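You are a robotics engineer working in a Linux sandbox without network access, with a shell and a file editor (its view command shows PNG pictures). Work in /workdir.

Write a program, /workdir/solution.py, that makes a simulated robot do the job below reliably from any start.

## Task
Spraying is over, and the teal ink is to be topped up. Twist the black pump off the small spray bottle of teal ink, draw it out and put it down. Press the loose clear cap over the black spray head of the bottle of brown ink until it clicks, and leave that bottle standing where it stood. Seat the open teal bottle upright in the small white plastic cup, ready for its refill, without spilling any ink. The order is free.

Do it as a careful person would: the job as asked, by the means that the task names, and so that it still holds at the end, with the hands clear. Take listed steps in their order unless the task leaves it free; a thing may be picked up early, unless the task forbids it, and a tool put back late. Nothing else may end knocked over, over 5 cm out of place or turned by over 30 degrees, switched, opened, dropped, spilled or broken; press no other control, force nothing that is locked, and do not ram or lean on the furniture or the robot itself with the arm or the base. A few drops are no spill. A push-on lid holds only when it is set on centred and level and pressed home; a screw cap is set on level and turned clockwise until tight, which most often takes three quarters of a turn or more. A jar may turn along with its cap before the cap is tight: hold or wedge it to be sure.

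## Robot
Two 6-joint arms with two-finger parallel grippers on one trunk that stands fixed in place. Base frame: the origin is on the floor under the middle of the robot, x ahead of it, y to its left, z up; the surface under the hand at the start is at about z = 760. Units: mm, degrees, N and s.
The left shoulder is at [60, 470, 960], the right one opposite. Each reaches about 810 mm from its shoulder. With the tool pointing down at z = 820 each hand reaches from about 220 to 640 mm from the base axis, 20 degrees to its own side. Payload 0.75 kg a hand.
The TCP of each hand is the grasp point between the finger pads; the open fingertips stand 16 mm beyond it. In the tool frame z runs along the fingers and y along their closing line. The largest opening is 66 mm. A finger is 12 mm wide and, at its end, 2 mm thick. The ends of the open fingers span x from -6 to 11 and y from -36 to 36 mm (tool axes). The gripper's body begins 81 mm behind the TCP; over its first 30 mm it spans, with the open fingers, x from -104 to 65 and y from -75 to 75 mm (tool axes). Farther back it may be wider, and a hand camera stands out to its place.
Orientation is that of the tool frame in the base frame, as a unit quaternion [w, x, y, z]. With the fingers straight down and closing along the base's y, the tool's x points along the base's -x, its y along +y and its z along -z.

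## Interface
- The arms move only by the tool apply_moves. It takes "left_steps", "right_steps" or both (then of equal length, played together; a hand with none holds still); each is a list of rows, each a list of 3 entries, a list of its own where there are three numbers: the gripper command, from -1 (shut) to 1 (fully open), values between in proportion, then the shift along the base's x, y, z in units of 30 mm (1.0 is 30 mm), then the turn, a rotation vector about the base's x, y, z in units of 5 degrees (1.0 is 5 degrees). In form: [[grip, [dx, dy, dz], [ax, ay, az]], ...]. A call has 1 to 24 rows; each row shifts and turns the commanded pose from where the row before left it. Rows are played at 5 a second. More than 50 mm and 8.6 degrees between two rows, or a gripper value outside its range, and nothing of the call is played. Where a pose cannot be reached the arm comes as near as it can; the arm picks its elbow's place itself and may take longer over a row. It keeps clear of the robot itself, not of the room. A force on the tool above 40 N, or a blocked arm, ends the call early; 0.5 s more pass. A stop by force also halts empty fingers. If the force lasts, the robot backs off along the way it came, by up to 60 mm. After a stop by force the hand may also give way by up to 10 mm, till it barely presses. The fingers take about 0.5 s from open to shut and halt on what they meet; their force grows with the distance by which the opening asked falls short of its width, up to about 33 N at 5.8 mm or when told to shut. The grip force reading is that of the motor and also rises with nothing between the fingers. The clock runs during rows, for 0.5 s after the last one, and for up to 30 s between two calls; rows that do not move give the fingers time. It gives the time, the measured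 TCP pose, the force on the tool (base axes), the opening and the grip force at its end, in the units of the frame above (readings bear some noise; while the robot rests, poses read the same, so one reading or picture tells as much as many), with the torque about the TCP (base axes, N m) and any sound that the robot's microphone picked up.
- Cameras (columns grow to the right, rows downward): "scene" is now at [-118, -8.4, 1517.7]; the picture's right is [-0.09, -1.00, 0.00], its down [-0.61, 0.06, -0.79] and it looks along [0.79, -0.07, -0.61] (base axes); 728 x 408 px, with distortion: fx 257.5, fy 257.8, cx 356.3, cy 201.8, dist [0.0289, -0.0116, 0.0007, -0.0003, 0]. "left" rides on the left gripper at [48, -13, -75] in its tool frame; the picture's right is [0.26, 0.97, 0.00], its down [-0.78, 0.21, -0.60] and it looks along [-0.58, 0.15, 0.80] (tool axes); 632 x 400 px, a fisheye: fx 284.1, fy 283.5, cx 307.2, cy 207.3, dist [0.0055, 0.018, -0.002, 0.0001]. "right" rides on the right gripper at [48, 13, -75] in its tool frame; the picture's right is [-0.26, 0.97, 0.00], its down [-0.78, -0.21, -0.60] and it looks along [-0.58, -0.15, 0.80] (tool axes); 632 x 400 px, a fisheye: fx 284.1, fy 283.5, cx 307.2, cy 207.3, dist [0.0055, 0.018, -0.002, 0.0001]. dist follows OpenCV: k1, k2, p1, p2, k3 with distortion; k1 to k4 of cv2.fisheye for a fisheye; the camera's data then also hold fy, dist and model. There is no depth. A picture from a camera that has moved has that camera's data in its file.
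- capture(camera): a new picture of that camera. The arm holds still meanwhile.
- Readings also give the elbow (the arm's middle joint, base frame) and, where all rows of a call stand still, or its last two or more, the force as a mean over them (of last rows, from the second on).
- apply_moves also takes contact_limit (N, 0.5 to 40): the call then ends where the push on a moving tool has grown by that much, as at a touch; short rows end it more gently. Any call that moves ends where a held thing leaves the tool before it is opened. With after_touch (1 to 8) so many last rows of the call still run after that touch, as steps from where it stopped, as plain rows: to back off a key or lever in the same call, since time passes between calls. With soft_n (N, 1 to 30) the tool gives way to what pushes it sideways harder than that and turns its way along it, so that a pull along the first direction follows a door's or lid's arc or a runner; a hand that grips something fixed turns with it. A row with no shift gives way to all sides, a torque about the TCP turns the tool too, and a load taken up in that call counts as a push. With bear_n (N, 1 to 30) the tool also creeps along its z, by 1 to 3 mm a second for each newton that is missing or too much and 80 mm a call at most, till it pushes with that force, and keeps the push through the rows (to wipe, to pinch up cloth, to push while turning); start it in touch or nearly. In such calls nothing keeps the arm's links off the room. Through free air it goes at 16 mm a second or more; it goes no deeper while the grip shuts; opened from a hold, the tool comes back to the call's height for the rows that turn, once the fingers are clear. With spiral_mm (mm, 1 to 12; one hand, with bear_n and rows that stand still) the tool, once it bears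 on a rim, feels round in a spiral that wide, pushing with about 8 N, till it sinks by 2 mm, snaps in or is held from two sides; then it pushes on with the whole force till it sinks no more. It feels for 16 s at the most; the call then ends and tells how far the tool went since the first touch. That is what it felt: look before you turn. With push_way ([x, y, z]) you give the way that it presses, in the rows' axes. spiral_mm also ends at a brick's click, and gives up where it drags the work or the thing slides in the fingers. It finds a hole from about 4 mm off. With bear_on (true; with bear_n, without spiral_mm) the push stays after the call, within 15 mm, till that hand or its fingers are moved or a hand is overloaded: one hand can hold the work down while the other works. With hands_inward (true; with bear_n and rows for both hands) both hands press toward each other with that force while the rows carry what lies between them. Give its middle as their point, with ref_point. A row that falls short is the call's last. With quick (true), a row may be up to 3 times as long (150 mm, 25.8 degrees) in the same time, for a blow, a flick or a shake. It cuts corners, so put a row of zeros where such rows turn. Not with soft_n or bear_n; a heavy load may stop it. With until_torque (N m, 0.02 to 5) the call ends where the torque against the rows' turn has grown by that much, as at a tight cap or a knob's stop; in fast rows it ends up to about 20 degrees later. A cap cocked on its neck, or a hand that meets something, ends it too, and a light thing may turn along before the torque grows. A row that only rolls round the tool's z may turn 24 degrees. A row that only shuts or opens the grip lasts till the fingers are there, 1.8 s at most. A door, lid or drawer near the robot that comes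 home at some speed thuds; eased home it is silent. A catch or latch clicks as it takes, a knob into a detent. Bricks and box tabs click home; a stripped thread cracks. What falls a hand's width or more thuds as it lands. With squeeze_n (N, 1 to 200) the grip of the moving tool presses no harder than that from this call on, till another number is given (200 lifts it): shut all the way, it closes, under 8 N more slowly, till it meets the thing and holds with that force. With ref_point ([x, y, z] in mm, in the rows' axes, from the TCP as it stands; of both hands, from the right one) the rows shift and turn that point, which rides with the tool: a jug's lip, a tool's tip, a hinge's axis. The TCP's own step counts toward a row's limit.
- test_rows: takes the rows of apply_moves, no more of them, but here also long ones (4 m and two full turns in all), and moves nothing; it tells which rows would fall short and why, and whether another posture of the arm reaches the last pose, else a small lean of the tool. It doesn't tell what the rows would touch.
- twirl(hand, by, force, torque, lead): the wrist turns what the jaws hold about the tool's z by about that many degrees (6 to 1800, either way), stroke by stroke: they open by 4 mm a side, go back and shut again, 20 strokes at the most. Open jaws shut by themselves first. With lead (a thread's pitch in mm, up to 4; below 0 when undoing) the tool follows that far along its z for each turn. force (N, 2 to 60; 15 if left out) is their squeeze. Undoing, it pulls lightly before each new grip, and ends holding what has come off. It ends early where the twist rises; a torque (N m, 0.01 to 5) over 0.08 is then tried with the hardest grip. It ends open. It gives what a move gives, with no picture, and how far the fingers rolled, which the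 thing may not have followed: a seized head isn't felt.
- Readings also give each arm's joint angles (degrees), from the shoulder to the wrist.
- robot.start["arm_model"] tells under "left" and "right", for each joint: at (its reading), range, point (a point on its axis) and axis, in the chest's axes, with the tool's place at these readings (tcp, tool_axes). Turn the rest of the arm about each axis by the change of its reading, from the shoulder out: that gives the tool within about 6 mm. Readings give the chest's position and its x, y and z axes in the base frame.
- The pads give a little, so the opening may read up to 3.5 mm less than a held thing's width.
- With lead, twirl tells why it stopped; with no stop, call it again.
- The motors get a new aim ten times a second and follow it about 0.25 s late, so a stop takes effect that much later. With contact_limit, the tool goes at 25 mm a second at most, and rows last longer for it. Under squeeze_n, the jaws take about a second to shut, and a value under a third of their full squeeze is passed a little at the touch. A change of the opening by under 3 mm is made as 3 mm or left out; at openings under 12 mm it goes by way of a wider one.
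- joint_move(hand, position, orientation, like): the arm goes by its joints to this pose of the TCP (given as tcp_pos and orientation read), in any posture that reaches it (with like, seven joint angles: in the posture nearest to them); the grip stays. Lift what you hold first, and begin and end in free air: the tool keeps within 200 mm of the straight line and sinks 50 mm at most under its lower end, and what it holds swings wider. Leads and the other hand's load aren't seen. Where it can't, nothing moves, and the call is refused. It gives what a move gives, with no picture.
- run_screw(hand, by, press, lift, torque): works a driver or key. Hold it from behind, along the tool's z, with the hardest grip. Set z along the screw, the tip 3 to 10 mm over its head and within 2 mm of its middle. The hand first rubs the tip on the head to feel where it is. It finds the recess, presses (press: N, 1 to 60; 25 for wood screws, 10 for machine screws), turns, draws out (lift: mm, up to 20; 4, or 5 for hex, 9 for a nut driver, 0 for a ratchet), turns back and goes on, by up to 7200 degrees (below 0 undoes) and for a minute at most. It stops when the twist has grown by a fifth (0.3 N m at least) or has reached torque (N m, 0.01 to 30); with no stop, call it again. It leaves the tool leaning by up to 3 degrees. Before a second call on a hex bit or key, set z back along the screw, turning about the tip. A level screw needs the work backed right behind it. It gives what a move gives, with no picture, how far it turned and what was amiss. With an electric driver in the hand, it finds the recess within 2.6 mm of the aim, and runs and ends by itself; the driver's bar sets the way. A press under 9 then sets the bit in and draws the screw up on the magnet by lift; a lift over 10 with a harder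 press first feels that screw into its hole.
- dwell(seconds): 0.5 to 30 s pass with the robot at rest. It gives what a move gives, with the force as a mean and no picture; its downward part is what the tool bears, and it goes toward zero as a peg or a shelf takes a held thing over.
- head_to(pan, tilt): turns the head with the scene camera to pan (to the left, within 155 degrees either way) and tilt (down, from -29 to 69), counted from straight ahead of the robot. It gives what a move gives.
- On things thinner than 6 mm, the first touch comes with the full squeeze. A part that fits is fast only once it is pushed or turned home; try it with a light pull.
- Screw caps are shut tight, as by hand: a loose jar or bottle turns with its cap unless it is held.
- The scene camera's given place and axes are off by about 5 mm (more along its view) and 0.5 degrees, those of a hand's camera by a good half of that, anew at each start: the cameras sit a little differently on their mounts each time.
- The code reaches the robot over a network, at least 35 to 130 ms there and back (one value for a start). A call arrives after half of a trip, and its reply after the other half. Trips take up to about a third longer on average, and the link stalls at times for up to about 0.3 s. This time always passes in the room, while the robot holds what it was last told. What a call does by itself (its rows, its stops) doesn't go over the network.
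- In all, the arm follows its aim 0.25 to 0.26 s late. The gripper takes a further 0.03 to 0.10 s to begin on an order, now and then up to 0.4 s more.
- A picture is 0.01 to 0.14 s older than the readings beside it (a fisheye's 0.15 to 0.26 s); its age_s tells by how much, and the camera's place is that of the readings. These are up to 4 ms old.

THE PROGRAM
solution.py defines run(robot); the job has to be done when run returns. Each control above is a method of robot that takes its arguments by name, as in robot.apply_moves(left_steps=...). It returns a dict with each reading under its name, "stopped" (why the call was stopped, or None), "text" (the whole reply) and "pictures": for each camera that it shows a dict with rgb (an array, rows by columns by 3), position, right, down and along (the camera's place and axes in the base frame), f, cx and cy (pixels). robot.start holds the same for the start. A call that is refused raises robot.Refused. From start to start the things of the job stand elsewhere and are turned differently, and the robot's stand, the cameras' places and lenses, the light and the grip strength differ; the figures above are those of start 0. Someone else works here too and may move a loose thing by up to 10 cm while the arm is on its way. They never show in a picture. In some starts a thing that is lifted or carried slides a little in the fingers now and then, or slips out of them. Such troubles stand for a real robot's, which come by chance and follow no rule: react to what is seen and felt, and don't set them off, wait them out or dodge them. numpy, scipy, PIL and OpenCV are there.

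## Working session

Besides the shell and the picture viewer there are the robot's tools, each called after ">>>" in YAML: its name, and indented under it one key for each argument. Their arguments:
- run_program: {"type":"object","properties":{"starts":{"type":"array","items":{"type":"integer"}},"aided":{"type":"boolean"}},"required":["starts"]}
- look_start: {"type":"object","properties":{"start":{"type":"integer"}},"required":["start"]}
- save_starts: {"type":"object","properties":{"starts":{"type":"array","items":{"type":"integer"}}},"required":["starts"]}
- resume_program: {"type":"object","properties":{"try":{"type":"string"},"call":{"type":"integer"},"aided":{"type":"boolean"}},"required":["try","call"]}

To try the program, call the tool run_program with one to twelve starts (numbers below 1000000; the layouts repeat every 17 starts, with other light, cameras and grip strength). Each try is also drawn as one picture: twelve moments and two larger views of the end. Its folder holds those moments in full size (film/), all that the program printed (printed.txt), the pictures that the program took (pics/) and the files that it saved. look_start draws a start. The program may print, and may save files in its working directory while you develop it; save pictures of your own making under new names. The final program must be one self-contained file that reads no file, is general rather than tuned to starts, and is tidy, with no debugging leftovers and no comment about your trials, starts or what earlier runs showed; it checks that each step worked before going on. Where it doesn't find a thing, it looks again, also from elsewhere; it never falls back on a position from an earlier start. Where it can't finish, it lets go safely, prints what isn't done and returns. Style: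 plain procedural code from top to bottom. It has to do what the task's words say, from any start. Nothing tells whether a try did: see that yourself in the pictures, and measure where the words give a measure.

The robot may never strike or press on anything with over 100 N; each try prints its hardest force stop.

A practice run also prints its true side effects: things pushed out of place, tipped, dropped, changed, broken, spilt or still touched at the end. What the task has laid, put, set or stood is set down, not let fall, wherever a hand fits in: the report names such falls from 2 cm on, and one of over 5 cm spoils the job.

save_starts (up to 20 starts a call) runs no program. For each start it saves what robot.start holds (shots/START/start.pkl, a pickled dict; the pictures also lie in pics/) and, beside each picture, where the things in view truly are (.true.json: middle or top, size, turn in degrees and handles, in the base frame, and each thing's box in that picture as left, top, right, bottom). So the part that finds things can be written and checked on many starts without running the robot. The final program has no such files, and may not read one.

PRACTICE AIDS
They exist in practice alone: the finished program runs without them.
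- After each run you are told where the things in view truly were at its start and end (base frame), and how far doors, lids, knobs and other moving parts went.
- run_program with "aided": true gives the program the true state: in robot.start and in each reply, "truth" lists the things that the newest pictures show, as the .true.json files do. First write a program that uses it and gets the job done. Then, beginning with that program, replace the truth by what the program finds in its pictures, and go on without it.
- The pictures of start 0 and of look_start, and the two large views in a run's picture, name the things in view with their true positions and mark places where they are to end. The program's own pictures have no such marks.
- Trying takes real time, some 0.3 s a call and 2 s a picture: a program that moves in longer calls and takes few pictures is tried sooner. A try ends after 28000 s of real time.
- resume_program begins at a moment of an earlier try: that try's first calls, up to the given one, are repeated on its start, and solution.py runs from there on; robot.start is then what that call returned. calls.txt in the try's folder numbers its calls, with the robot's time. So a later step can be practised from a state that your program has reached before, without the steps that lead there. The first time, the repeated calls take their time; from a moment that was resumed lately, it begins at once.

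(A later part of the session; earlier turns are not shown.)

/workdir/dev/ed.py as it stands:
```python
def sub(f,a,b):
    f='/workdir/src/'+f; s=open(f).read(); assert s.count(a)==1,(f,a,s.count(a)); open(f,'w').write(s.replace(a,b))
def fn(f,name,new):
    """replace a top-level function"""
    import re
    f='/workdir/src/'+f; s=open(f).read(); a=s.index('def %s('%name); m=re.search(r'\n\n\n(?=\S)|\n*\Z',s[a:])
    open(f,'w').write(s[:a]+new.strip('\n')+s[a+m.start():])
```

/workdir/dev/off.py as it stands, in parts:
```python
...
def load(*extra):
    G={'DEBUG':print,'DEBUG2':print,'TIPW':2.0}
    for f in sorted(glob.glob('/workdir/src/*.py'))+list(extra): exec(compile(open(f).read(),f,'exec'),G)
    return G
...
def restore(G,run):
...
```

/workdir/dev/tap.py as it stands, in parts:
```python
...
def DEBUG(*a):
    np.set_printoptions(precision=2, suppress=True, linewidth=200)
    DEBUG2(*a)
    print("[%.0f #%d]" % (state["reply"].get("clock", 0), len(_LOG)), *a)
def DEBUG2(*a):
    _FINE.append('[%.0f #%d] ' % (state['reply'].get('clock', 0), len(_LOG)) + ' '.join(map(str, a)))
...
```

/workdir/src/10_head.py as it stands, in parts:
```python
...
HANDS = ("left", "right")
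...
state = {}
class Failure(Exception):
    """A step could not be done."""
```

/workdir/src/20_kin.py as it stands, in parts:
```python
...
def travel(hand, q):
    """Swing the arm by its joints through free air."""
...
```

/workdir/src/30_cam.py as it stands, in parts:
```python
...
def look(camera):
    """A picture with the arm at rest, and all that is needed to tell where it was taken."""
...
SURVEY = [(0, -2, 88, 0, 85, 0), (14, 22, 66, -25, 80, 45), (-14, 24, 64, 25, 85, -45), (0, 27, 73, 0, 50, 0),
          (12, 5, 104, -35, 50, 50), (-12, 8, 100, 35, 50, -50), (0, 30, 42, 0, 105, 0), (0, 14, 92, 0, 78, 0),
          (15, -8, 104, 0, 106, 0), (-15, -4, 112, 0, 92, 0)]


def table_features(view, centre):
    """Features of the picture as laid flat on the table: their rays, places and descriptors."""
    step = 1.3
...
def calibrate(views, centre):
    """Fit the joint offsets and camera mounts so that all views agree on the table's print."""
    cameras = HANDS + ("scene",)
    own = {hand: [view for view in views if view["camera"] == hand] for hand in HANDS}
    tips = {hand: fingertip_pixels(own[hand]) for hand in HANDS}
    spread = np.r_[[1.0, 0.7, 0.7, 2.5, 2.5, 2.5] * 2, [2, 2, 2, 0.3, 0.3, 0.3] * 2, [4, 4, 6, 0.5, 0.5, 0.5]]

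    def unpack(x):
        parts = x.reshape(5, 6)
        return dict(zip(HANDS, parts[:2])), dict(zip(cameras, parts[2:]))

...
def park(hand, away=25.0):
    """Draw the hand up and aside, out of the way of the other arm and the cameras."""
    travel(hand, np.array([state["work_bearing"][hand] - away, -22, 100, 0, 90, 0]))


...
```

```bash
cd /workdir && ls runs/039_start329/pics | grep png | tr '\n' ' '; echo; ls runs/039_start325/pics | grep png | tail -n +26 | tr '\n' ' '; cat dev/off.py; python3 - <<'E'
import cv2, numpy as np, glob
fs=sorted(glob.glob('/workdir/runs/039_start329/pics/*_right.png'))[1:11]
ims=[]
for f in fs:
    im=cv2.resize(cv2.imread(f),(395,250),interpolation=cv2.INTER_AREA); cv2.putText(im,f.split('/')[-1],(5,20),0,.6,(0,255,255),1); ims.append(im)
ims+=[ims[0]*0]*2
cv2.imwrite('/workdir/pics/o.png',np.vstack([np.hstack(ims[i:i+4]) for i in range(0,12,4)]))
E
```

```text
000_left.png 000_right.png 000_scene.png 002_scene.png 007_scene.png 010_left.png 014_left.png 017_left.png 021_left.png 024_left.png 028_left.png 031_left.png 035_left.png 038_left.png 042_left.png 046_right.png 050_right.png 053_right.png 057_right.png 060_right.png 064_right.png 067_right.png 071_right.png 074_right.png 078_right.png 082_scene.png 086_scene.png 089_left.png 093_left.png 096_left.png 100_left.png 103_left.png 107_left.png 110_left.png 114_left.png 117_left.png 121_left.png 125_right.png 129_right.png 132_right.png 135_right.png 139_right.png 142_right.png 146_right.png 149_right.png 152_right.png 156_right.png 160_scene.png 164_scene.png 167_left.png 170_left.png 174_left.png 177_left.png 180_left.png 184_left.png 187_left.png 190_left.png 193_left.png 197_left.png 201_right.png 204_right.png 208_right.png 211_right.png 214_right.png 217_right.png 221_right.png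 224_right.png 227_right.png 230_right.png 241_left.png 246_left.png 251_left.png 255_left.png 260_left.png 264_left.png 268_left.png 290_left.png 294_left.png 299_left.png 318_left.png 357_left.png 368_left.png 374_left.png 384_left.png 388_left.png 393_left.png 472_left.png 482_left.png 486_left.png 491_left.png 496_left.png 501_left.png 505_left.png 512_right.png 516_right.png 523_right.png 527_right.png 530_right.png 532_right.png 543_right.png 558_right.png 560_left.png 564_left.png 566_right.png 575_left.png 587_left.png 592_right.png 613_left.png 620_left.png 624_left.png 628_left.png 672_left.png 
088_left.png 093_left.png 099_left.png 104_left.png 109_left.png 113_left.png 117_left.png 130_left.png 171_left.png 184_right.png 193_right.png 199_right.png 203_right.png 208_right.png 285_right.png 295_left.png 299_left.png 305_left.png 309_left.png 314_left.png 318_left.png 324_right.png 329_right.png 336_right.png 345_right.png 348_right.png 351_right.png 362_right.png 374_right.png 376_left.png 380_left.png 382_right.png 391_left.png 404_left.png 409_right.png 430_left.png 435_left.png 439_left.png 445_left.png 479_left.png # offline access to the sources
import sys, pickle, glob, numpy as np
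np.set_printoptions(precision=2, suppress=True, linewidth=200)
def load(*extra):
    G={'DEBUG':print,'DEBUG2':print,'TIPW':2.0}
    for f in sorted(glob.glob('/workdir/src/*.py'))+list(extra): exec(compile(open(f).read(),f,'exec'),G)
    return G
class Fake:
    def __init__(s,start): s.start=start
def restore(G,run):
    L=pickle.load(open(run+'/log.pkl','rb')); S=pickle.load(open(run+'/state.pkl','rb'))
    st=G['state']
    try: G['begin'](Fake(L[0][2]))
    except KeyError: pass
    for k in ('offset','camera_fix','mount','model','things'):
        if k in S: st[k]=S[k]
    views=[]; truth={}
    for i,(n,k,o) in enumerate(L):
        if 'left_tcp_pos' in o: st['reply']=o
        for t in o.get('truth') or []:
            if 'centre' in t: truth[t['name']]=t
        if n=='capture':
            c=k['camera']; p=o['pictures'][c]
            v={'camera':c,'picture':p,'rgb':np.asarray(p['rgb']).astype(np.float32),'i':i,'truth':dict(truth),'reply':st['reply']}
            v['grey']=v['rgb'].mean(2)
            if c!='scene': v['q'],v['opening']=G['angles'](c),G['opening'](c)
            v['place']=G['camera_place'](v,st['offset'],st['camera_fix']); views.append(v)
    return L,views,truth
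```

View /workdir/pics/o.png

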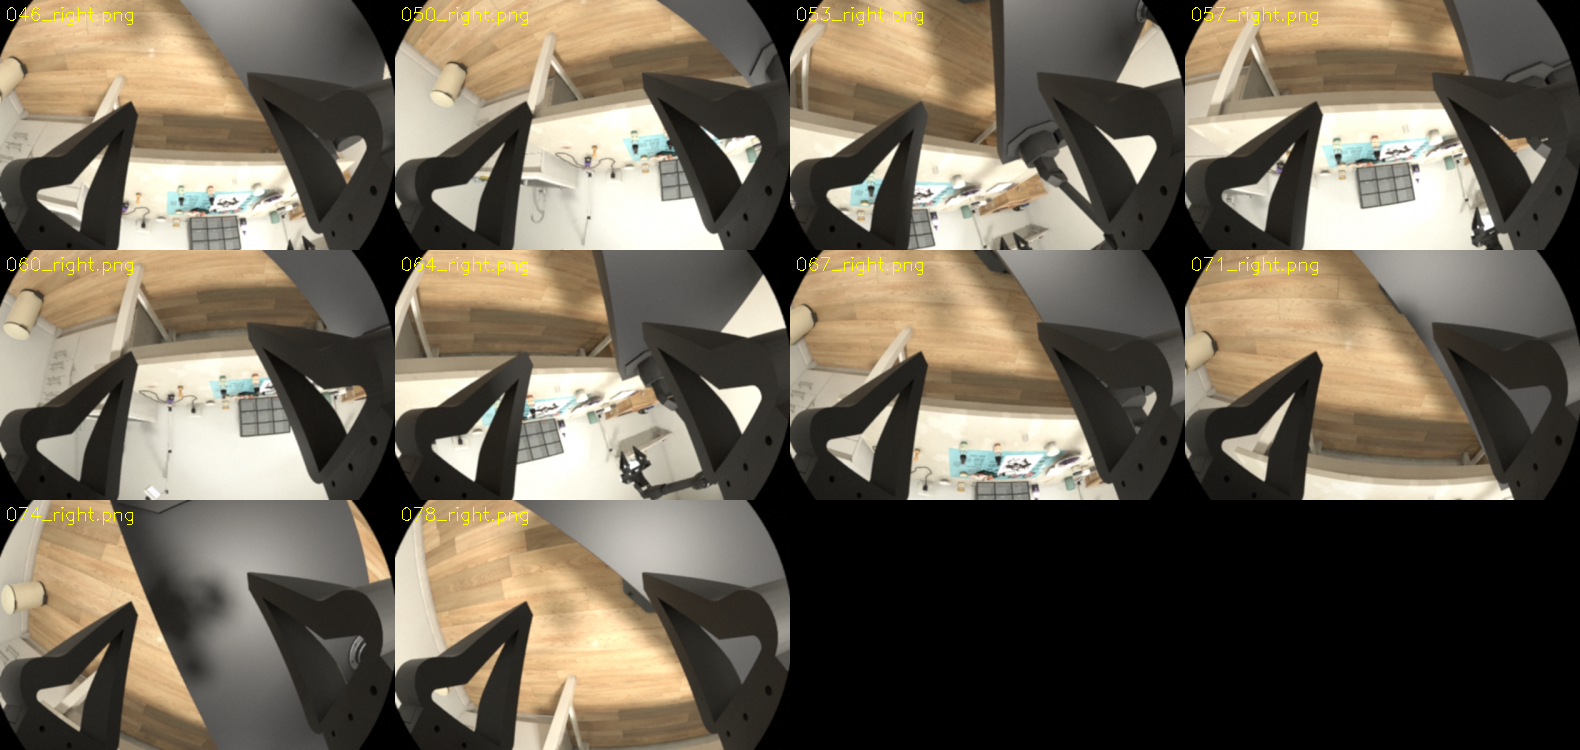

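```bash
cd /workdir && grep -n "counts" src/30_cam.py; cat dev/lib.py | head -80; for d in runs/03[0-5]_*; do s=${d##*start}; echo -n "$d L$((s%17)) "; grep -m1 -o "{'left': [0-9]*, 'right': [0-9]*, 'scene': [0-9]*}" $d/printed.txt || echo; done
```

```text
172:    counts = {name: sum(views[int(i)]["camera"] == name for i in matches[:, :2].ravel()) for name in cameras}
173:    DEBUG2("calibration", counts, np.round(x.reshape(5, 6), 2))
174:    if min(counts[hand] for hand in HANDS) < 50:
NAMES={'teal':'teal ink mister','brown':'brown ink mister','cap':'brown ink mister clear overcap','cup':'mixing cup','pump':'teal ink mister pump collar','body':'teal ink mister'}
def TT(*names):
    DEBUG2('   truth',[(n,t['centre'],t.get('tilt'),t.get('yaw')) for n in names for t in [TRUTH.get(NAMES.get(n,n))] if t])
def show(hand):
    r=state['reply']; DEBUG2(hand,'pose',pose(hand)[0],'F',r[hand+'_contact_force'],'T',r[hand+'_torque'],'w',opening(hand),'gf',r[hand+'_grip_force'],'e',angles(hand)-state['command'][hand])
def checkpoint(tag):
    S={k:v for k,v in state.items() if k not in ('robot','views')}
    S['calls']=state.get('calls',0)+len(_LOG)-1
    _pickle.dump(S,open('ck_%s.pkl'%tag,'wb')); DEBUG2('CHECKPOINT',tag,'call',S['calls'])
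def restore(robot,run,tag,calls=None):
    state.clear(); state.update(_pickle.load(open('/workdir/runs/%s/ck_%s.pkl'%(run,tag),'rb'))); state['robot']=robot
    if calls: state['calls']=calls
runs/030_start100 L15 
runs/030_start101 L16 
runs/030_start102 L0 
runs/030_start103 L1 
runs/030_start104 L2 
runs/030_start105 L3 
runs/030_start106 L4 
runs/030_start107 L5 
runs/030_start108 L6 
runs/030_start109 L7 
runs/030_start110 L8 
runs/030_start111 L9 
runs/031_start100 L15 
runs/031_start101 L16 
runs/031_start102 L0 
runs/031_start104 L2 
runs/031_start106 L4 
runs/031_start108 L6 
runs/032_start207 L3 
runs/032_start209 L5 
runs/032_start213 L9 
runs/032_start216 L12 
runs/032_start217 L13 
runs/032_start218 L14 
runs/033_start204 L0 
runs/033_start205 L1 
runs/033_start209 L5 
runs/033_start213 L9 
runs/034_start204 L0 
runs/034_start205 L1 
runs/034_start209 L5 
runs/034_start213 L9 
runs/035_start204 L0 
runs/035_start205 L1 
runs/035_start210 L6 
runs/035_start211 L7 
runs/035_start6 L6 
```

```bash
cd /workdir && for d in runs/0[12]*_* runs/03[0-5]_*; do s=${d##*start}; c=$(cat $d/*.txt $d/*.log 2>/dev/null | grep -m1 -a "calibration" | cut -c1-110); [ -n "$c" ] && echo "$d L$((s%17)) $c"; done | awk '!seen[$2 $4 $5 $6 $7 $8]++' | tail -60; ls runs/035_start210; cat build.sh
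```

```text
runs/010_start0 L0 [64 #69] calibration {'left': 4073, 'right': 4054, 'scene': 361} [[ 0.19 -0.07 -0.21 -0.8   2.19 -3.  ]
runs/017_start0 L0 [64 #69] calibration {'left': 4082, 'right': 4054, 'scene': 370} [[ 0.19 -0.02 -0.31 -0.79  2.25 -2.97]
runs/022_start1 L1 [67 #69] calibration {'left': 4264, 'right': 3375, 'scene': 435} [[ 1.44 -0.07  0.   -3.39 -0.81  2.06]
runs/023_start12 L12 [63 #69] calibration {'left': 4528, 'right': 4549, 'scene': 423} [[ 0.67 -0.06  0.02 -1.5  -1.51 -0.22]
runs/023_start3 L3 [63 #69] calibration {'left': 3553, 'right': 3216, 'scene': 405} [[-0.35  0.17 -0.37 -0.91  0.7  -2.87]
runs/023_start5 L5 [64 #69] calibration {'left': 1957, 'right': 663, 'scene': 240} [[-0.28 -0.02 -0.16  2.42 -0.31 -2.07]
runs/023_start6 L6 [65 #69] calibration {'left': 2520, 'right': 118, 'scene': 200} [[ 0.12  0.26 -0.49  0.31  0.57  2.  ]
runs/024_start22 L5 [64 #69] calibration {'left': 2052, 'right': 427, 'scene': 231} [[-0.5  -0.03 -0.1   2.47 -0.39 -2.08]
runs/024_start29 L12 [65 #69] calibration {'left': 4171, 'right': 4369, 'scene': 412} [[ 0.59  0.01 -0.04 -1.5  -1.54 -0.38]
runs/024_start3 L3 [63 #69] calibration {'left': 3641, 'right': 3186, 'scene': 409} [[-0.43  0.15 -0.35 -0.92  0.72 -2.81]
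runs/024_start6 L6 [65 #69] calibration {'left': 2551, 'right': 75, 'scene': 184} [[ 0.1   0.29 -0.56  0.31  0.54  1.99]
runs/025_start10 L10 [70 #69] calibration {'left': 3405, 'right': 2311, 'scene': 362} [[ 0.05 -0.29  0.25  1.76 -3.43 -3.27]
runs/025_start22 L5 [64 #69] calibration {'left': 2038, 'right': 442, 'scene': 228} [[-0.48 -0.17  0.    2.45 -0.42 -2.02]
runs/025_start6 L6 [66 #69] calibration {'left': 2512, 'right': 115, 'scene': 199} [[-0.    0.27 -0.58  0.31  0.61  2.02]
runs/025_start7 L7 [67 #69] calibration {'left': 4185, 'right': 4009, 'scene': 430} [[-0.93 -0.07  0.08  2.32  0.09 -2.26]
runs/026_start11 L11 [68 #69] calibration {'left': 3989, 'right': 3171, 'scene': 436} [[ 0.94  0.21 -0.17 -2.32  0.08  1.38]
runs/026_start2 L2 [64 #69] calibration {'left': 4095, 'right': 3988, 'scene': 411} [[ 0.6   0.1  -0.2  -3.64  1.57 -1.83]
runs/026_start39 L5 [65 #69] calibration {'left': 2154, 'right': 795, 'scene': 247} [[-0.34 -0.18 -0.07  2.37 -0.4  -1.99]
runs/026_start4 L4 [64 #69] calibration {'left': 3338, 'right': 2553, 'scene': 299} [[-1.11 -0.11  0.23  1.7   1.41 -3.57]
runs/026_start8 L8 [69 #69] calibration {'left': 3664, 'right': 3562, 'scene': 434} [[-1.41 -0.07 -0.52  1.95  2.43 -0.62]
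runs/026_start9 L9 [66 #69] calibration {'left': 3393, 'right': 2850, 'scene': 351} [[-0.7   0.21 -0.4   1.87  2.77  1.35]
runs/027_start1 L1 [67 #69] calibration {'left': 4230, 'right': 3459, 'scene': 461} [[ 1.38  0.01 -0.09 -3.36 -0.82  2.07]
runs/027_start12 L12 [63 #69] calibration {'left': 4619, 'right': 4606, 'scene': 457} [[ 0.59 -0.   -0.03 -1.58 -1.55 -0.31]
runs/027_start3 L3 [63 #69] calibration {'left': 3559, 'right': 3285, 'scene': 416} [[-0.28  0.24 -0.42 -0.9   0.7  -2.87]
runs/027_start5 L5 [64 #69] calibration {'left': 1842, 'right': 644, 'scene': 226} [[-0.32 -0.07 -0.13  2.5  -0.39 -2.05]
runs/029_start12 L12 [63 #69] calibration {'left': 4556, 'right': 4513, 'scene': 439} [[ 0.52 -0.1   0.01 -1.53 -1.5  -0.31]
runs/029_start5 L5 [64 #69] calibration {'left': 1940, 'right': 664, 'scene': 218} [[-0.28 -0.03 -0.14  2.47 -0.38 -2.05]
runs/029_start6 L6 [65 #69] calibration {'left': 2547, 'right': 95, 'scene': 196} [[ 0.    0.28 -0.52  0.36  0.56  2.02]
runs/029_start9 L9 [66 #69] calibration {'left': 3373, 'right': 2827, 'scene': 340} [[-0.67 -0.03 -0.1   1.9   2.68  1.33]
runs/030_start100 L15 [64 #69] calibration {'left': 3699, 'right': 3354, 'scene': 345} [[ 0.36  0.05 -0.18 -1.19  1.16  1.6 ]
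runs/030_start103 L1 [70 #69] calibration {'left': 4164, 'right': 3156, 'scene': 376} [[ 1.5   0.03 -0.05 -3.32 -0.81  2.22]
runs/030_start107 L5 [66 #69] calibration {'left': 2017, 'right': 843, 'scene': 268} [[-0.32 -0.   -0.22  2.43 -0.35 -2.26]
runs/030_start108 L6 [70 #69] calibration {'left': 2628, 'right': 152, 'scene': 228} [[ 0.09  0.2  -0.53  0.26  0.52  1.88]
runs/030_start109 L7 [65 #69] calibration {'left': 4063, 'right': 3557, 'scene': 414} [[-0.96 -0.07  0.12  2.33  0.08 -2.15]
runs/030_start110 L8 [64 #69] calibration {'left': 4086, 'right': 3634, 'scene': 428} [[-1.34  0.   -0.59  1.9   2.38 -0.92]
runs/031_start100 L15 [64 #69] calibration {'left': 3691, 'right': 3337, 'scene': 342} [[ 0.34  0.03 -0.12 -1.11  1.18  1.57]
runs/031_start101 L16 [69 #69] calibration {'left': 3810, 'right': 3291, 'scene': 419} [[-0.83  0.09 -0.07 -0.47  3.81 -1.87]
runs/031_start102 L0 [63 #69] calibration {'left': 4195, 'right': 3958, 'scene': 461} [[ 0.07 -0.01 -0.34 -0.8   2.21 -3.05]
runs/031_start104 L2 [67 #69] calibration {'left': 4659, 'right': 4641, 'scene': 458} [[ 0.61  0.28 -0.38 -3.55  1.66 -1.66]
runs/031_start106 L4 [66 #69] calibration {'left': 3686, 'right': 3010, 'scene': 388} [[-1.07 -0.03  0.05  1.67  1.44 -3.35]
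runs/031_start108 L6 [70 #69] calibration {'left': 2638, 'right': 175, 'scene': 221} [[ 0.15  0.1  -0.42  0.32  0.45  1.84]
runs/032_start207 L3 [65 #69] calibration {'left': 3581, 'right': 2930, 'scene': 421} [[-0.21  0.34 -0.48 -0.85  0.72 -2.77]
runs/032_start209 L5 [64 #69] calibration {'left': 1899, 'right': 554, 'scene': 217} [[-0.41 -0.14 -0.03  2.51 -0.38 -2.12]
runs/032_start213 L9 [67 #69] calibration {'left': 3657, 'right': 3203, 'scene': 376} [[-0.66  0.06 -0.22  1.91  2.76  1.23]
runs/032_start216 L12 [67 #69] calibration {'left': 4695, 'right': 4597, 'scene': 468} [[ 5.800e-01 -6.000e-02  1.000e-02 -1.530e+00
runs/032_start217 L13 [65 #69] calibration {'left': 4318, 'right': 3406, 'scene': 414} [[-0.13  0.01  0.08 -1.43  1.87  1.93]
runs/032_start218 L14 [66 #69] calibration {'left': 3911, 'right': 3069, 'scene': 238} [[ 0.33 -0.13  0.47 -3.14  1.48  0.68]
runs/033_start204 L0 [63 #69] calibration {'left': 4514, 'right': 4438, 'scene': 438} [[ 0.09  0.17 -0.53 -0.75  2.28 -3.02]
runs/033_start205 L1 [64 #69] calibration {'left': 4275, 'right': 3250, 'scene': 415} [[ 1.52 -0.03 -0.05 -3.39 -0.82  2.4 ]
runs/033_start209 L5 [64 #69] calibration {'left': 1802, 'right': 567, 'scene': 221} [[-0.32 -0.02 -0.23  2.45 -0.36 -2.06]
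runs/033_start213 L9 [67 #69] calibration {'left': 3565, 'right': 3202, 'scene': 403} [[-0.7  -0.04 -0.17  1.85  2.76  1.15]
runs/034_start204 L0 [63 #69] calibration {'left': 4445, 'right': 4340, 'scene': 433} [[ 0.06  0.2  -0.58 -0.79  2.29 -3.07]
runs/034_start205 L1 [64 #69] calibration {'left': 4268, 'right': 3222, 'scene': 426} [[ 1.42 -0.03 -0.09 -3.32 -0.79  2.33]
runs/034_start209 L5 [64 #69] calibration {'left': 1848, 'right': 555, 'scene': 235} [[-0.26 -0.1  -0.07  2.47 -0.42 -2.03]
runs/034_start213 L9 [67 #69] calibration {'left': 3612, 'right': 3242, 'scene': 374} [[-0.71  0.15 -0.33  1.92  2.83  1.1 ]
runs/035_start204 L0 [63 #69] calibration {'left': 4525, 'right': 4429, 'scene': 448} [[ 0.12  0.15 -0.5  -0.82  2.29 -3.06]
runs/035_start205 L1 [64 #69] calibration {'left': 4222, 'right': 3256, 'scene': 420} [[ 1.46 -0.06 -0.04 -3.38 -0.77  2.34]
runs/035_start211 L7 [63 #69] calibration {'left': 4439, 'right': 4157, 'scene': 396} [[-0.91  0.05 -0.09  2.33  0.18 -2.  ]
runs/035_start6 L6 [65 #69] calibration {'left': 2490, 'right': 89, 'scene': 195} [[ 0.02  0.17 -0.47  0.28  0.57  1.98]
calls.txt
ck_cap_brown_bottle.pkl
ck_hold_between.pkl
ck_lay_pump_down.pkl
ck_seat_in_cup.pkl
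ck_take_over.pkl
ck_twist_off.pkl
film
film.png
fine.txt
log.pkl
pics
printed.txt
solution.py
state.pkl
#!/bin/bash
cat src/*.py "$@" dev/tap.py > solution.py && python3 -m py_compile solution.py
```

```bash
cd /workdir/dev && cat > far.py <<'E'
from off import *
G=load()
FAR=[(0,35,15,0,85,0),(8,42,12,-30,72,40),(-8,42,12,30,72,-40),(0,25,22,0,95,0),(0,48,18,0,55,0),(6,30,20,35,85,-20),(-6,30,20,-35,85,20)]
for run in ('035_start6','034_start209','032_start207','034_start204'):
    L,views,truth=restore(G,'/workdir/runs/'+run); st=G['state']
    mat=np.array(truth['silicone craft mat']['centre'],float) if 'silicone craft mat' in truth else None
    b=np.array([t for t in (L[0][2]['truth']) if t['name'].startswith('brown ink mister')][0]['centre'],float)
    print(run,'brown',b,'mat',mat)
    if mat is None: continue
    centre=mat-270*G['unit'](mat*[1,1,0])
    print(' dist mat',{h:np.linalg.norm((mat-G['SHOULDER'][h])[:2]).round() for h in G['HANDS']},'centre',{h:np.linalg.norm((centre-G['SHOULDER'][h])[:2]).round() for h in G['HANDS']})
    if run not in ('035_start6','034_start209'): continue
    wb=-G['SIDE']['right']*G['bearing']('right',centre)
    lp=G['forward']('left',np.array([-G['bearing']('left',centre)-25,-22,100,0,90,0]))[0]
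    v0=[v for v in views if v['camera']=='right'][0]
    print(' left parked',lp, 'range',st['model']['right']['range'].tolist())
    for q in G['SURVEY']+FAR:
        q=np.array(q,float)+[wb,0,0,0,0,0]
        v={k:v0[k] for k in ('camera','picture','grey','opening')}; v['q']=q; v['place']=G['camera_place'](v,st['offset'],st['camera_fix'])
        g=G['table_grid'](mat,200,10)
        m=G['sample'](G['view_mask'](v),G['project'](v,g)).mean()
        d=mat-v['place'][0]
        print('  ',q,'tcp',G['forward']('right',q)[0].round(),'range %.0f elev %.0f seen %.2f'%(np.linalg.norm(d),np.degrees(np.arcsin(-d[2]/np.linalg.norm(d))),m),G['project'](v,mat).round())
E
python3 far.py
```

```text
035_start6 brown [580. 580. 806.] mat [732. 859. 760.]
 dist mat {'left': np.float64(776.0), 'right': np.float64(1489.0)} centre {'left': np.float64(530.0), 'right': np.float64(1228.0)}
 left parked [ 255.59  667.46 1127.47] range [[-175.0, 175.0], [-104.0, 70.0], [2.0, 178.0], [-175.0, 175.0], [-105.0, 126.0], [-175.0, 175.0]]
   [66.14 -2.   88.    0.   85.    0.  ] tcp [ 214. -123. 1085.] range 1229 elev 18 seen 1.00 [361. 321.]
   [ 80.14  22.    66.   -25.    80.    45.  ] tcp [ 229.   17. 1049.] range 1090 elev 18 seen 0.04 [475. 220.]
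   [ 52.14  24.    64.    25.    85.   -45.  ] tcp [ 300.  -24. 1041.] range 1090 elev 18 seen 0.31 [206. 305.]
   [66.14 27.   73.    0.   50.    0.  ] tcp [296.  65. 975.] range 1013 elev 14 seen 1.00 [339. 239.]
   [ 78.14   5.   104.   -35.    50.    50.  ] tcp [238. -48. 996.] range 1133 elev 13 seen 0.22 [439. 204.]
   [ 54.14   8.   100.    35.    50.   -50.  ] tcp [264. -38. 997.] range 1118 elev 14 seen 0.59 [239. 247.]
   [ 66.14  30.    42.     0.   105.     0.  ] tcp [ 261.  -15. 1083.] range 1112 elev 21 seen 1.00 [363. 340.]
   [66.14 14.   92.    0.   78.    0.  ] tcp [ 224. -100.  955.] range 1157 elev 13 seen 0.08 [373. 411.]
   [ 81.14  -8.   104.     0.   106.     0.  ] tcp [  97. -232. 1049.] range 1333 elev 16 seen 0.00 [285. 487.]
   [ 51.14  -4.   112.     0.    92.     0.  ] tcp [ 220. -271.  983.] range 1291 elev 14 seen 0.00 [488. 469.]
   [66.14 35.   15.    0.   85.    0.  ] tcp [ 299.   71. 1223.] range 1092 elev 26 seen 1.00 [309. 110.]
   [ 74.14  42.    12.   -30.    72.    40.  ] tcp [ 325.  114. 1223.] range 1028 elev 27 seen 0.32 [372. -11.]
   [ 58.14  42.    12.    30.    72.   -40.  ] tcp [ 314.  119. 1223.] range 1029 elev 26 seen 0.97 [181.  36.]
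   [66.14 25.   22.    0.   95.    0.  ] tcp [ 272.    8. 1254.] range 1169 elev 27 seen 1.00 [320. 141.]
   [66.14 48.   18.    0.   55.    0.  ] tcp [ 346.  178. 1136.] range 944 elev 23 seen 1.00 [288.  59.]
   [ 72.14  30.    20.    35.    85.   -20.  ] tcp [ 120.   88. 1269.] range 1159 elev 26 seen 0.98 [ 66. 153.]
   [ 60.14  30.    20.   -35.    85.    20.  ] tcp [ 433.  -50. 1269.] range 1126 elev 27 seen 0.46 [545.  16.]
034_start209 brown [368. 368. 806.] mat [519. 647. 760.]
 dist mat {'left': np.float64(492.0), 'right': np.float64(1208.0)} centre {'left': np.float64(292.0), 'right': np.float64(952.0)}
 left parked [ 323.66  557.61 1127.51] range [[-175.0, 175.0], [-104.0, 70.0], [2.0, 178.0], [-175.0, 175.0], [-105.0, 126.0], [-175.0, 175.0]]
   [72.25 -2.   88.    0.   85.    0.  ] tcp [ 176. -108. 1086.] range 976 elev 24 seen 1.00 [356. 313.]
   [ 86.25  22.    66.   -25.    80.    45.  ] tcp [ 176.   32. 1049.] range 840 elev 23 seen 0.10 [466. 203.]
   [ 58.25  24.    64.    25.    85.   -45.  ] tcp [ 252.   -1. 1041.] range 837 elev 24 seen 0.34 [195. 297.]
   [72.25 27.   73.    0.   50.    0.  ] tcp [238.  87. 975.] range 755 elev 20 seen 1.00 [325. 233.]
   [ 84.25   5.   104.   -35.    50.    50.  ] tcp [192. -31. 996.] range 872 elev 18 seen 0.23 [436. 191.]
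   [ 60.25   8.   100.    35.    50.   -50.  ] tcp [217. -19. 997.] range 858 elev 18 seen 0.45 [218. 247.]
   [ 72.25  30.    42.     0.   105.     0.  ] tcp [ 212.    4. 1083.] range 866 elev 27 seen 1.00 [356. 325.]
   [72.25 14.   92.    0.   78.    0.  ] tcp [183. -84. 955.] range 895 elev 18 seen 0.25 [363. 407.]
   [ 87.25  -8.   104.     0.   106.     0.  ] tcp [  72. -229. 1049.] range 1076 elev 21 seen 0.00 [280. 477.]
   [ 57.25  -4.   112.     0.    92.     0.  ] tcp [ 198. -255.  983.] range 1026 elev 18 seen 0.00 [482. 472.]
   [72.25 35.   15.    0.   85.    0.  ] tcp [ 240.   94. 1223.] range 858 elev 34 seen 1.00 [299.  91.]
   [ 80.25  42.    12.   -30.    72.    40.  ] tcp [ 261.  139. 1223.] range 797 elev 35 seen 0.16 [348. -33.]
   [ 64.25  42.    12.    30.    72.   -40.  ] tcp [ 250.  143. 1223.] range 794 elev 35 seen 0.62 [171.  11.]
   [72.25 25.   22.    0.   95.    0.  ] tcp [ 220.   28. 1254.] range 936 elev 34 seen 1.00 [313. 124.]
   [72.25 48.   18.    0.   55.    0.  ] tcp [ 276.  204. 1136.] range 704 elev 32 seen 0.86 [269.  38.]
   [ 78.25  30.    20.    35.    85.   -20.  ] tcp [  60.   91. 1269.] range 931 elev 33 seen 0.79 [ 47. 132.]
   [ 66.25  30.    20.   -35.    85.    20.  ] tcp [ 386.  -13. 1269.] range 889 elev 35 seen 0.17 [540. -18.]
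032_start207 brown [520.   0. 806.] mat [825.  90. 760.]
 dist mat {'left': np.float64(854.0), 'right': np.float64(948.0)} centre {'left': np.float64(644.0), 'right': np.float64(727.0)}
034_start204 brown [420.   0. 806.] mat [725.  90. 760.]
 dist mat {'left': np.float64(766.0), 'right': np.float64(869.0)} centre {'left': np.float64(573.0), 'right': np.float64(660.0)}
```

```bash
cd /workdir && sed -n 112,150p runs/039_start325/calls.txt | tr '\n' ';'; cat runs/039_start325/pics/117_left.json; python3 - <<'E'
import cv2, numpy as np
ims=[]
for f in ('109_left','113_left','117_left','130_left','171_left'):
    im=cv2.imread(f'/workdir/runs/039_start325/pics/{f}.png'); im=(255*(im/255)**.7).astype(np.uint8)
    im=cv2.resize(im[20:340,200:440],None,fx=1.5,fy=1.5,interpolation=cv2.INTER_CUBIC)
    cv2.putText(im,f,(5,20),0,.6,(0,0,255),2); ims.append(im)
cv2.imwrite('/workdir/pics/o.png',np.hstack(ims))
E
```

```text
112 137.6 s capture;113 138.4 s apply_moves;114 139.2 s apply_moves;115 140.0 s apply_moves;116 140.8 s apply_moves;117 141.6 s apply_moves;118 142.4 s apply_moves;119 143.2 s apply_moves;120 144.0 s apply_moves;121 144.8 s apply_moves;122 145.6 s apply_moves;123 146.4 s apply_moves;124 147.2 s apply_moves;125 148.1 s apply_moves;126 149.3 s apply_moves;127 150.5 s apply_moves;128 152.1 s apply_moves;129 152.9 s apply_moves;130 155.3 s apply_moves;131 156.3 s apply_moves;132 157.1 s apply_moves;133 157.9 s apply_moves;134 158.7 s apply_moves;135 159.5 s apply_moves;136 160.3 s apply_moves;137 161.1 s apply_moves;138 161.9 s apply_moves;139 162.9 s apply_moves;140 164.1 s apply_moves;141 165.1 s apply_moves;142 166.1 s apply_moves;143 167.1 s apply_moves;144 168.1 s apply_moves;145 169.2 s apply_moves;146 170.1 s apply_moves;147 171.4 s apply_moves;148 172.6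 s dwell;149 172.7 s capture;150 173.8 s apply_moves;{"position": [366.9, 45.1, 954.4], "right": [0.5634, 0.8119, -0.1529], "down": [0.5594, -0.2386, 0.7937], "along": [0.6079, -0.5328, -0.5887], "f": 284.1, "cx": 307.2, "cy": 207.3, "fy": 283.5, "dist": [0.0055, 0.018, -0.002, 0.0001], "model": "fisheye", "age_s": 0.167}
```

View /workdir/pics/o.png

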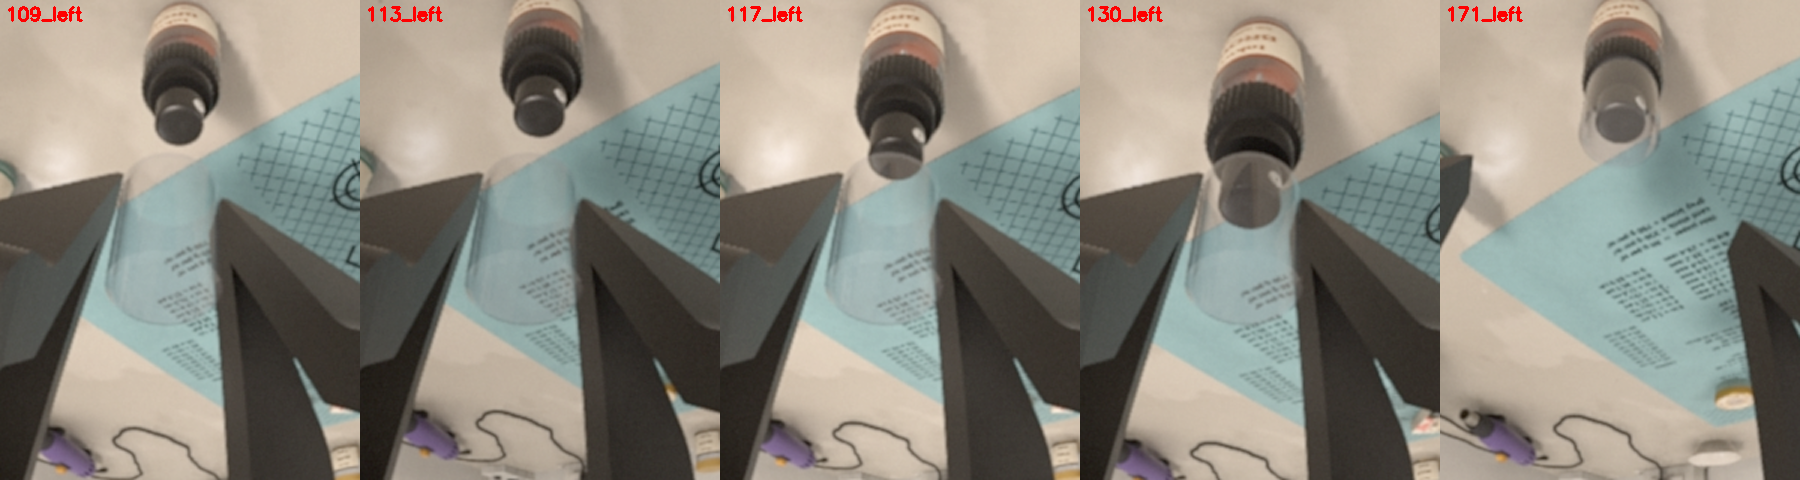

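```bash
cd /workdir && sed -n '/^def calibrate/,$p' src/30_cam.py | tail -52; cat src/90_run.py | head -30; sed -n '/^def press_cap/,/^def take_cap_back/p' src/70_job.py; cat dev/tap.py
```

```text
        return np.r_[errors.ravel(), 2 * np.ravel(tip_errors), x / spread]

    x = np.zeros(30)
    for gate in (130, 12):
        matches = table_matches(views, centre, gate)
        x = least_squares(residuals, x, args=(matches,), x_scale=spread, max_nfev=30).x
        state["offset"], state["camera_fix"] = unpack(x)
        for view in views:
            view["place"] = camera_place(view, state["offset"], state["camera_fix"])
    counts = {name: sum(views[int(i)]["camera"] == name for i in matches[:, :2].ravel()) for name in cameras}
    DEBUG2("calibration", counts, np.round(x.reshape(5, 6), 2))
    if min(counts[hand] for hand in HANDS) < 50:
        raise Failure("the cameras see too little of the table's print")


def park(hand, away=25.0):
    """Draw the hand up and aside, out of the way of the other arm and the cameras."""
    travel(hand, np.array([state["work_bearing"][hand] - away, -22, 100, 0, 90, 0]))


def work_centre():
    """The middle of the work: the stretch of table before the printed mat."""
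    start_pan = state["reply"]["head pan, tilt"][0]
    for pan in (0, 40, -40, 80, -80):
        call("head_to", pan=start_pan + pan, tilt=45)
        view = look("scene")
        grid = table_grid((500, 0), 1200, 10)
        red, green, blue = cv2.split(sample(colours(view), project(view, grid)) / np.median(colours(view), (0, 1)))
        mat = (np.minimum(green, blue) > 1.2 * red + 0.05) & ((grid - view["place"][0]) @ view["place"][1][:, 2] > 300)
        count, labels = cv2.connectedComponents(cv2.dilate(mat.astype(np.uint8), np.ones((7, 7))))
        if count > 1 and np.bincount(labels[mat]).max() > 350:
            middle = grid[mat & (labels == np.bincount(labels[mat]).argmax())].mean(0)
            return middle - 270 * unit(middle * [1, 1, 0]), middle
    raise Failure("the work mat is not in sight")


def survey(centre):
    """Pictures of the work from many postures of both arms."""
    state["work_bearing"] = {hand: -SIDE[hand] * bearing(hand, centre) for hand in HANDS}
    for hand in HANDS:
        park(hand)
    offset = centre - given_place(state["robot"].start["pictures"]["scene"])[0]
    call("head_to", pan=float(np.degrees(np.arctan2(offset[1], offset[0]))), tilt=48)
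    views = [look("scene")]
    for hand in HANDS:
        for q in SURVEY:
            travel(hand, np.array(q, float) + [state["work_bearing"][hand], 0, 0, 0, 0, 0])
            views.append(look(hand))
        park(hand)
    return views


# ---------------------------------------------------------------- the job

def look_round():
    """Calibrate the arms and cameras, find the things and map the free table."""
    centre, mat = work_centre()
    views = survey(centre)
    calibrate(views, (centre + mat) / 2)
    names = ("brown", "teal", "cup", "cap")
    for name in names:
        foot = search(name, views[1:], centre, 420)
        if foot is not None:
            state["things"][name] = foot
    for name in names:
        if name not in state["things"]:
            hand = min(HANDS, key=lambda hand: np.linalg.norm(centre - SHOULDER[hand]) - 100 * SIDE[hand])
            reach_over(hand, centre + 220 * UP, stance(hand, centre, (15, 0)))
            seek(hand, name, centre)
            clear_away(hand)
    map_table(views[1:], centre)


def attempt(step, tries):
    """Do a step, and again after a mishap. Returns whether it worked."""
    for _ in range(tries):
        try:
            step()
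            return True
        except (Failure, state["robot"].Refused) as trouble:
            print("Trouble: %s." % str(trouble).rstrip(".")); DEBUG2("TROUBLE", trouble); TT("teal", "brown", "cap", "cup", "pump")
    return False
def press_cap(hand):
    """Press on the cap's top with the shut fingertips, harder and harder, till it snaps home."""
    top = state["things"]["brown"] + 115 * UP
    axes = pose(hand)[1]
    tip = axes @ (FINGERTIP * [1, 0, 1])
    set_grip(hand, 0, 10)
    move(hand, top + 7 * UP - tip, axes, step=5, within=1.0)
    state["heard"] = ""
    follow(hand, line(hand, top - tip, axes, 3), force=2)
    for force in (8, 13, 18, 23, 28, 32):
        if "snap" in state["heard"]:
            break
        q = inverse(hand, np.r_[(top - tip)[:2], pose(hand)[0][2]], axes, angles(hand))
        follow(hand, [q, q], force); DEBUG2("press", force, pose(hand)[0] + tip - top, state["reply"][hand + "_contact_force"])
    relax(hand)
    withdraw(hand, top[2] + 10)
    set_grip(hand, FULL_OPENING)
    if "snap" not in state["heard"]:
        raise Failure("the cap has not clicked")
    del state["cap loose"]
    locate(hand, "brown"); TT("cap")


def take_cap_back(hand, grip):


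# ---- development wrapper
import pickle as _pickle, time as _time
_LOG = []
TRUTH = {}
TIPW = 2.0
def DEBUG(*a):
    np.set_printoptions(precision=2, suppress=True, linewidth=200)
    DEBUG2(*a)
    print("[%.0f #%d]" % (state["reply"].get("clock", 0), len(_LOG)), *a)
def DEBUG2(*a):
    _FINE.append('[%.0f #%d] ' % (state['reply'].get('clock', 0), len(_LOG)) + ' '.join(map(str, a)))
_FINE = []
def _note(o):
    for t in o.get('truth') or []:
        if 'size' in t and 'centre' in t: TRUTH[t['name']] = t
class _Tap:
    def __init__(s, robot):
        s.r = robot; s.start = robot.start; s.Refused = robot.Refused
        _LOG.append(('start', {}, robot.start)); _note(robot.start)
    def __getattr__(s, n):
        f = getattr(s.r, n)
        def g(**k):
            o = f(**k); _LOG.append((n, k, o)); _note(o)
            if n != 'capture':
                extra = [l for l in o['text'].split('\n') if l and not l.startswith(('left_', 'right_', 'chest', 'head pan', 'clock', 'left joints', 'right joints'))]
                if extra: DEBUG('  TEXT', n, extra)
            return o
        return g
_run = run
def run(robot):
    try:
        _run(_Tap(robot))
    finally:
        _pickle.dump(_LOG, open('log.pkl', 'wb'))
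        _pickle.dump({k: state.get(k) for k in ('offset', 'camera_fix', 'mount', 'things', 'model')}, open('state.pkl', 'wb'))
        open('fine.txt', 'w').write('\n'.join(_FINE))
        print('cpu', _time.process_time())
```

```bash
cd /workdir/dev && python3 - <<'E'
from ed import *
sub('30_cam.py','''(15, -8, 104, 0, 106, 0), (-15, -4, 112, 0, 92, 0)]
''','''(15, -8, 104, 0, 106, 0), (-15, -4, 112, 0, 92, 0)]
# Stretched postures, for an arm that is far from the print.
REACHING = [(0, 40, 14, 0, 92, 0), (8, 42, 14, -18, 88, 25), (-8, 42, 14, 18, 88, -25), (0, 28, 18, 0, 102, 0),
            (0, 50, 14, 0, 74, 0), (-6, 44, 28, 0, 68, 10), (6, 36, 16, 0, 86, -10)]
''')
sub('30_cam.py','''    """Fit the joint offsets and camera mounts so that all views agree on the table's print."""
''','''    """Fit joint offsets and camera mounts so that all views agree on the print. Returns each hand's matches."""
''')
sub('30_cam.py','''    counts = {name: sum(views[int(i)]["camera"] == name for i in matches[:, :2].ravel()) for name in cameras}
    DEBUG2("calibration", counts, np.round(x.reshape(5, 6), 2))
    if min(counts[hand] for hand in HANDS) < 50:
        raise Failure("the cameras see too little of the table's print")
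''','''    DEBUG2("calibration", np.round(x.reshape(5, 6), 2))
    return {hand: sum(views[int(i)]["camera"] == hand for i in matches[:, :2].ravel()) for hand in HANDS}
''')
sub('30_cam.py','''def survey(centre):
''','''def views_from(hand, postures):
    views = []
    for q in postures:
        travel(hand, np.array(q, float) + [state["work_bearing"][hand], 0, 0, 0, 0, 0])
        views.append(look(hand))
    park(hand)
    return views


def survey(centre):
''')
sub('30_cam.py','''    views = [look("scene")]
    for hand in HANDS:
        for q in SURVEY:
            travel(hand, np.array(q, float) + [state["work_bearing"][hand], 0, 0, 0, 0, 0])
            views.append(look(hand))
        park(hand)
    return views
''','''    return [look("scene")] + views_from("left", SURVEY) + views_from("right", SURVEY)
''')
sub('90_run.py','''    calibrate(views, (centre + mat) / 2)
''','''    matches = calibrate(views, (centre + mat) / 2); DEBUG("matches", matches)
    if min(matches.values()) < 300:
        views += views_from(min(matches, key=matches.get), REACHING)
        matches = calibrate(views, (centre + mat) / 2); DEBUG("matches", matches)
    if min(matches.values()) < 50:
        raise Failure("the cameras see too little of the table's print")
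''')
E
sed -i 's/^FAR=.*/FAR=G["REACHING"]/; s/for q in G\[.SURVEY.\]+FAR/for q in FAR/' far.py && python3 far.py | head -24; cd .. && ./build.sh dev/lib.py
```

```text
035_start6 brown [580. 580. 806.] mat [732. 859. 760.]
 dist mat {'left': np.float64(776.0), 'right': np.float64(1489.0)} centre {'left': np.float64(530.0), 'right': np.float64(1228.0)}
 left parked [ 255.59  667.46 1127.47] range [[-175.0, 175.0], [-104.0, 70.0], [2.0, 178.0], [-175.0, 175.0], [-105.0, 126.0], [-175.0, 175.0]]
   [66.14 40.   14.    0.   92.    0.  ] tcp [ 300.   72. 1162.] range 1067 elev 24 seen 1.00 [326. 173.]
   [ 74.14  42.    14.   -18.    88.    25.  ] tcp [ 285.   96. 1157.] range 1047 elev 24 seen 0.94 [394. 124.]
   [ 58.14  42.    14.    18.    88.   -25.  ] tcp [ 327.   77. 1157.] range 1046 elev 24 seen 0.96 [241. 159.]
   [ 66.14  28.    18.     0.   102.     0.  ] tcp [ 268.    1. 1236.] range 1169 elev 26 seen 1.00 [328. 173.]
   [66.14 50.   14.    0.   74.    0.  ] tcp [ 332.  144. 1090.] range 967 elev 21 seen 1.00 [316. 148.]
   [60.14 44.   28.    0.   68.   10.  ] tcp [ 391.  107. 1074.] range 963 elev 21 seen 0.91 [383. 141.]
   [ 72.14  36.    16.     0.    86.   -10.  ] tcp [ 242.   96. 1204.] range 1090 elev 25 seen 1.00 [257. 131.]
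034_start209 brown [368. 368. 806.] mat [519. 647. 760.]
 dist mat {'left': np.float64(492.0), 'right': np.float64(1208.0)} centre {'left': np.float64(292.0), 'right': np.float64(952.0)}
 left parked [ 323.66  557.61 1127.51] range [[-175.0, 175.0], [-104.0, 70.0], [2.0, 178.0], [-175.0, 175.0], [-105.0, 126.0], [-175.0, 175.0]]
   [72.25 40.   14.    0.   92.    0.  ] tcp [ 241.   95. 1162.] range 829 elev 32 seen 0.99 [316. 154.]
   [ 80.25  42.    14.   -18.    88.    25.  ] tcp [ 223.  116. 1157.] range 811 elev 32 seen 0.97 [379. 104.]
   [ 64.25  42.    14.    18.    88.   -25.  ] tcp [ 268.  102. 1157.] range 806 elev 32 seen 0.96 [233. 141.]
   [ 72.25  28.    18.     0.   102.     0.  ] tcp [ 217.   21. 1236.] range 934 elev 33 seen 0.99 [322. 156.]
   [72.25 50.   14.    0.   74.    0.  ] tcp [ 265.  169. 1090.] range 723 elev 29 seen 0.99 [302. 130.]
   [66.25 44.   28.    0.   68.   10.  ] tcp [ 328.  139. 1074.] range 715 elev 29 seen 0.94 [369. 125.]
   [ 78.25  36.    16.     0.    86.   -10.  ] tcp [ 181.  112. 1204.] range 858 elev 33 seen 1.00 [249. 110.]
032_start207 brown [520.   0. 806.] mat [825.  90. 760.]
 dist mat {'left': np.float64(854.0), 'right': np.float64(948.0)} centre {'left': np.float64(644.0), 'right': np.float64(727.0)}
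034_start204 brown [420.   0. 806.] mat [725.  90. 760.]
 dist mat {'left': np.float64(766.0), 'right': np.float64(869.0)} centre {'left': np.float64(573.0), 'right': np.float64(660.0)}
```

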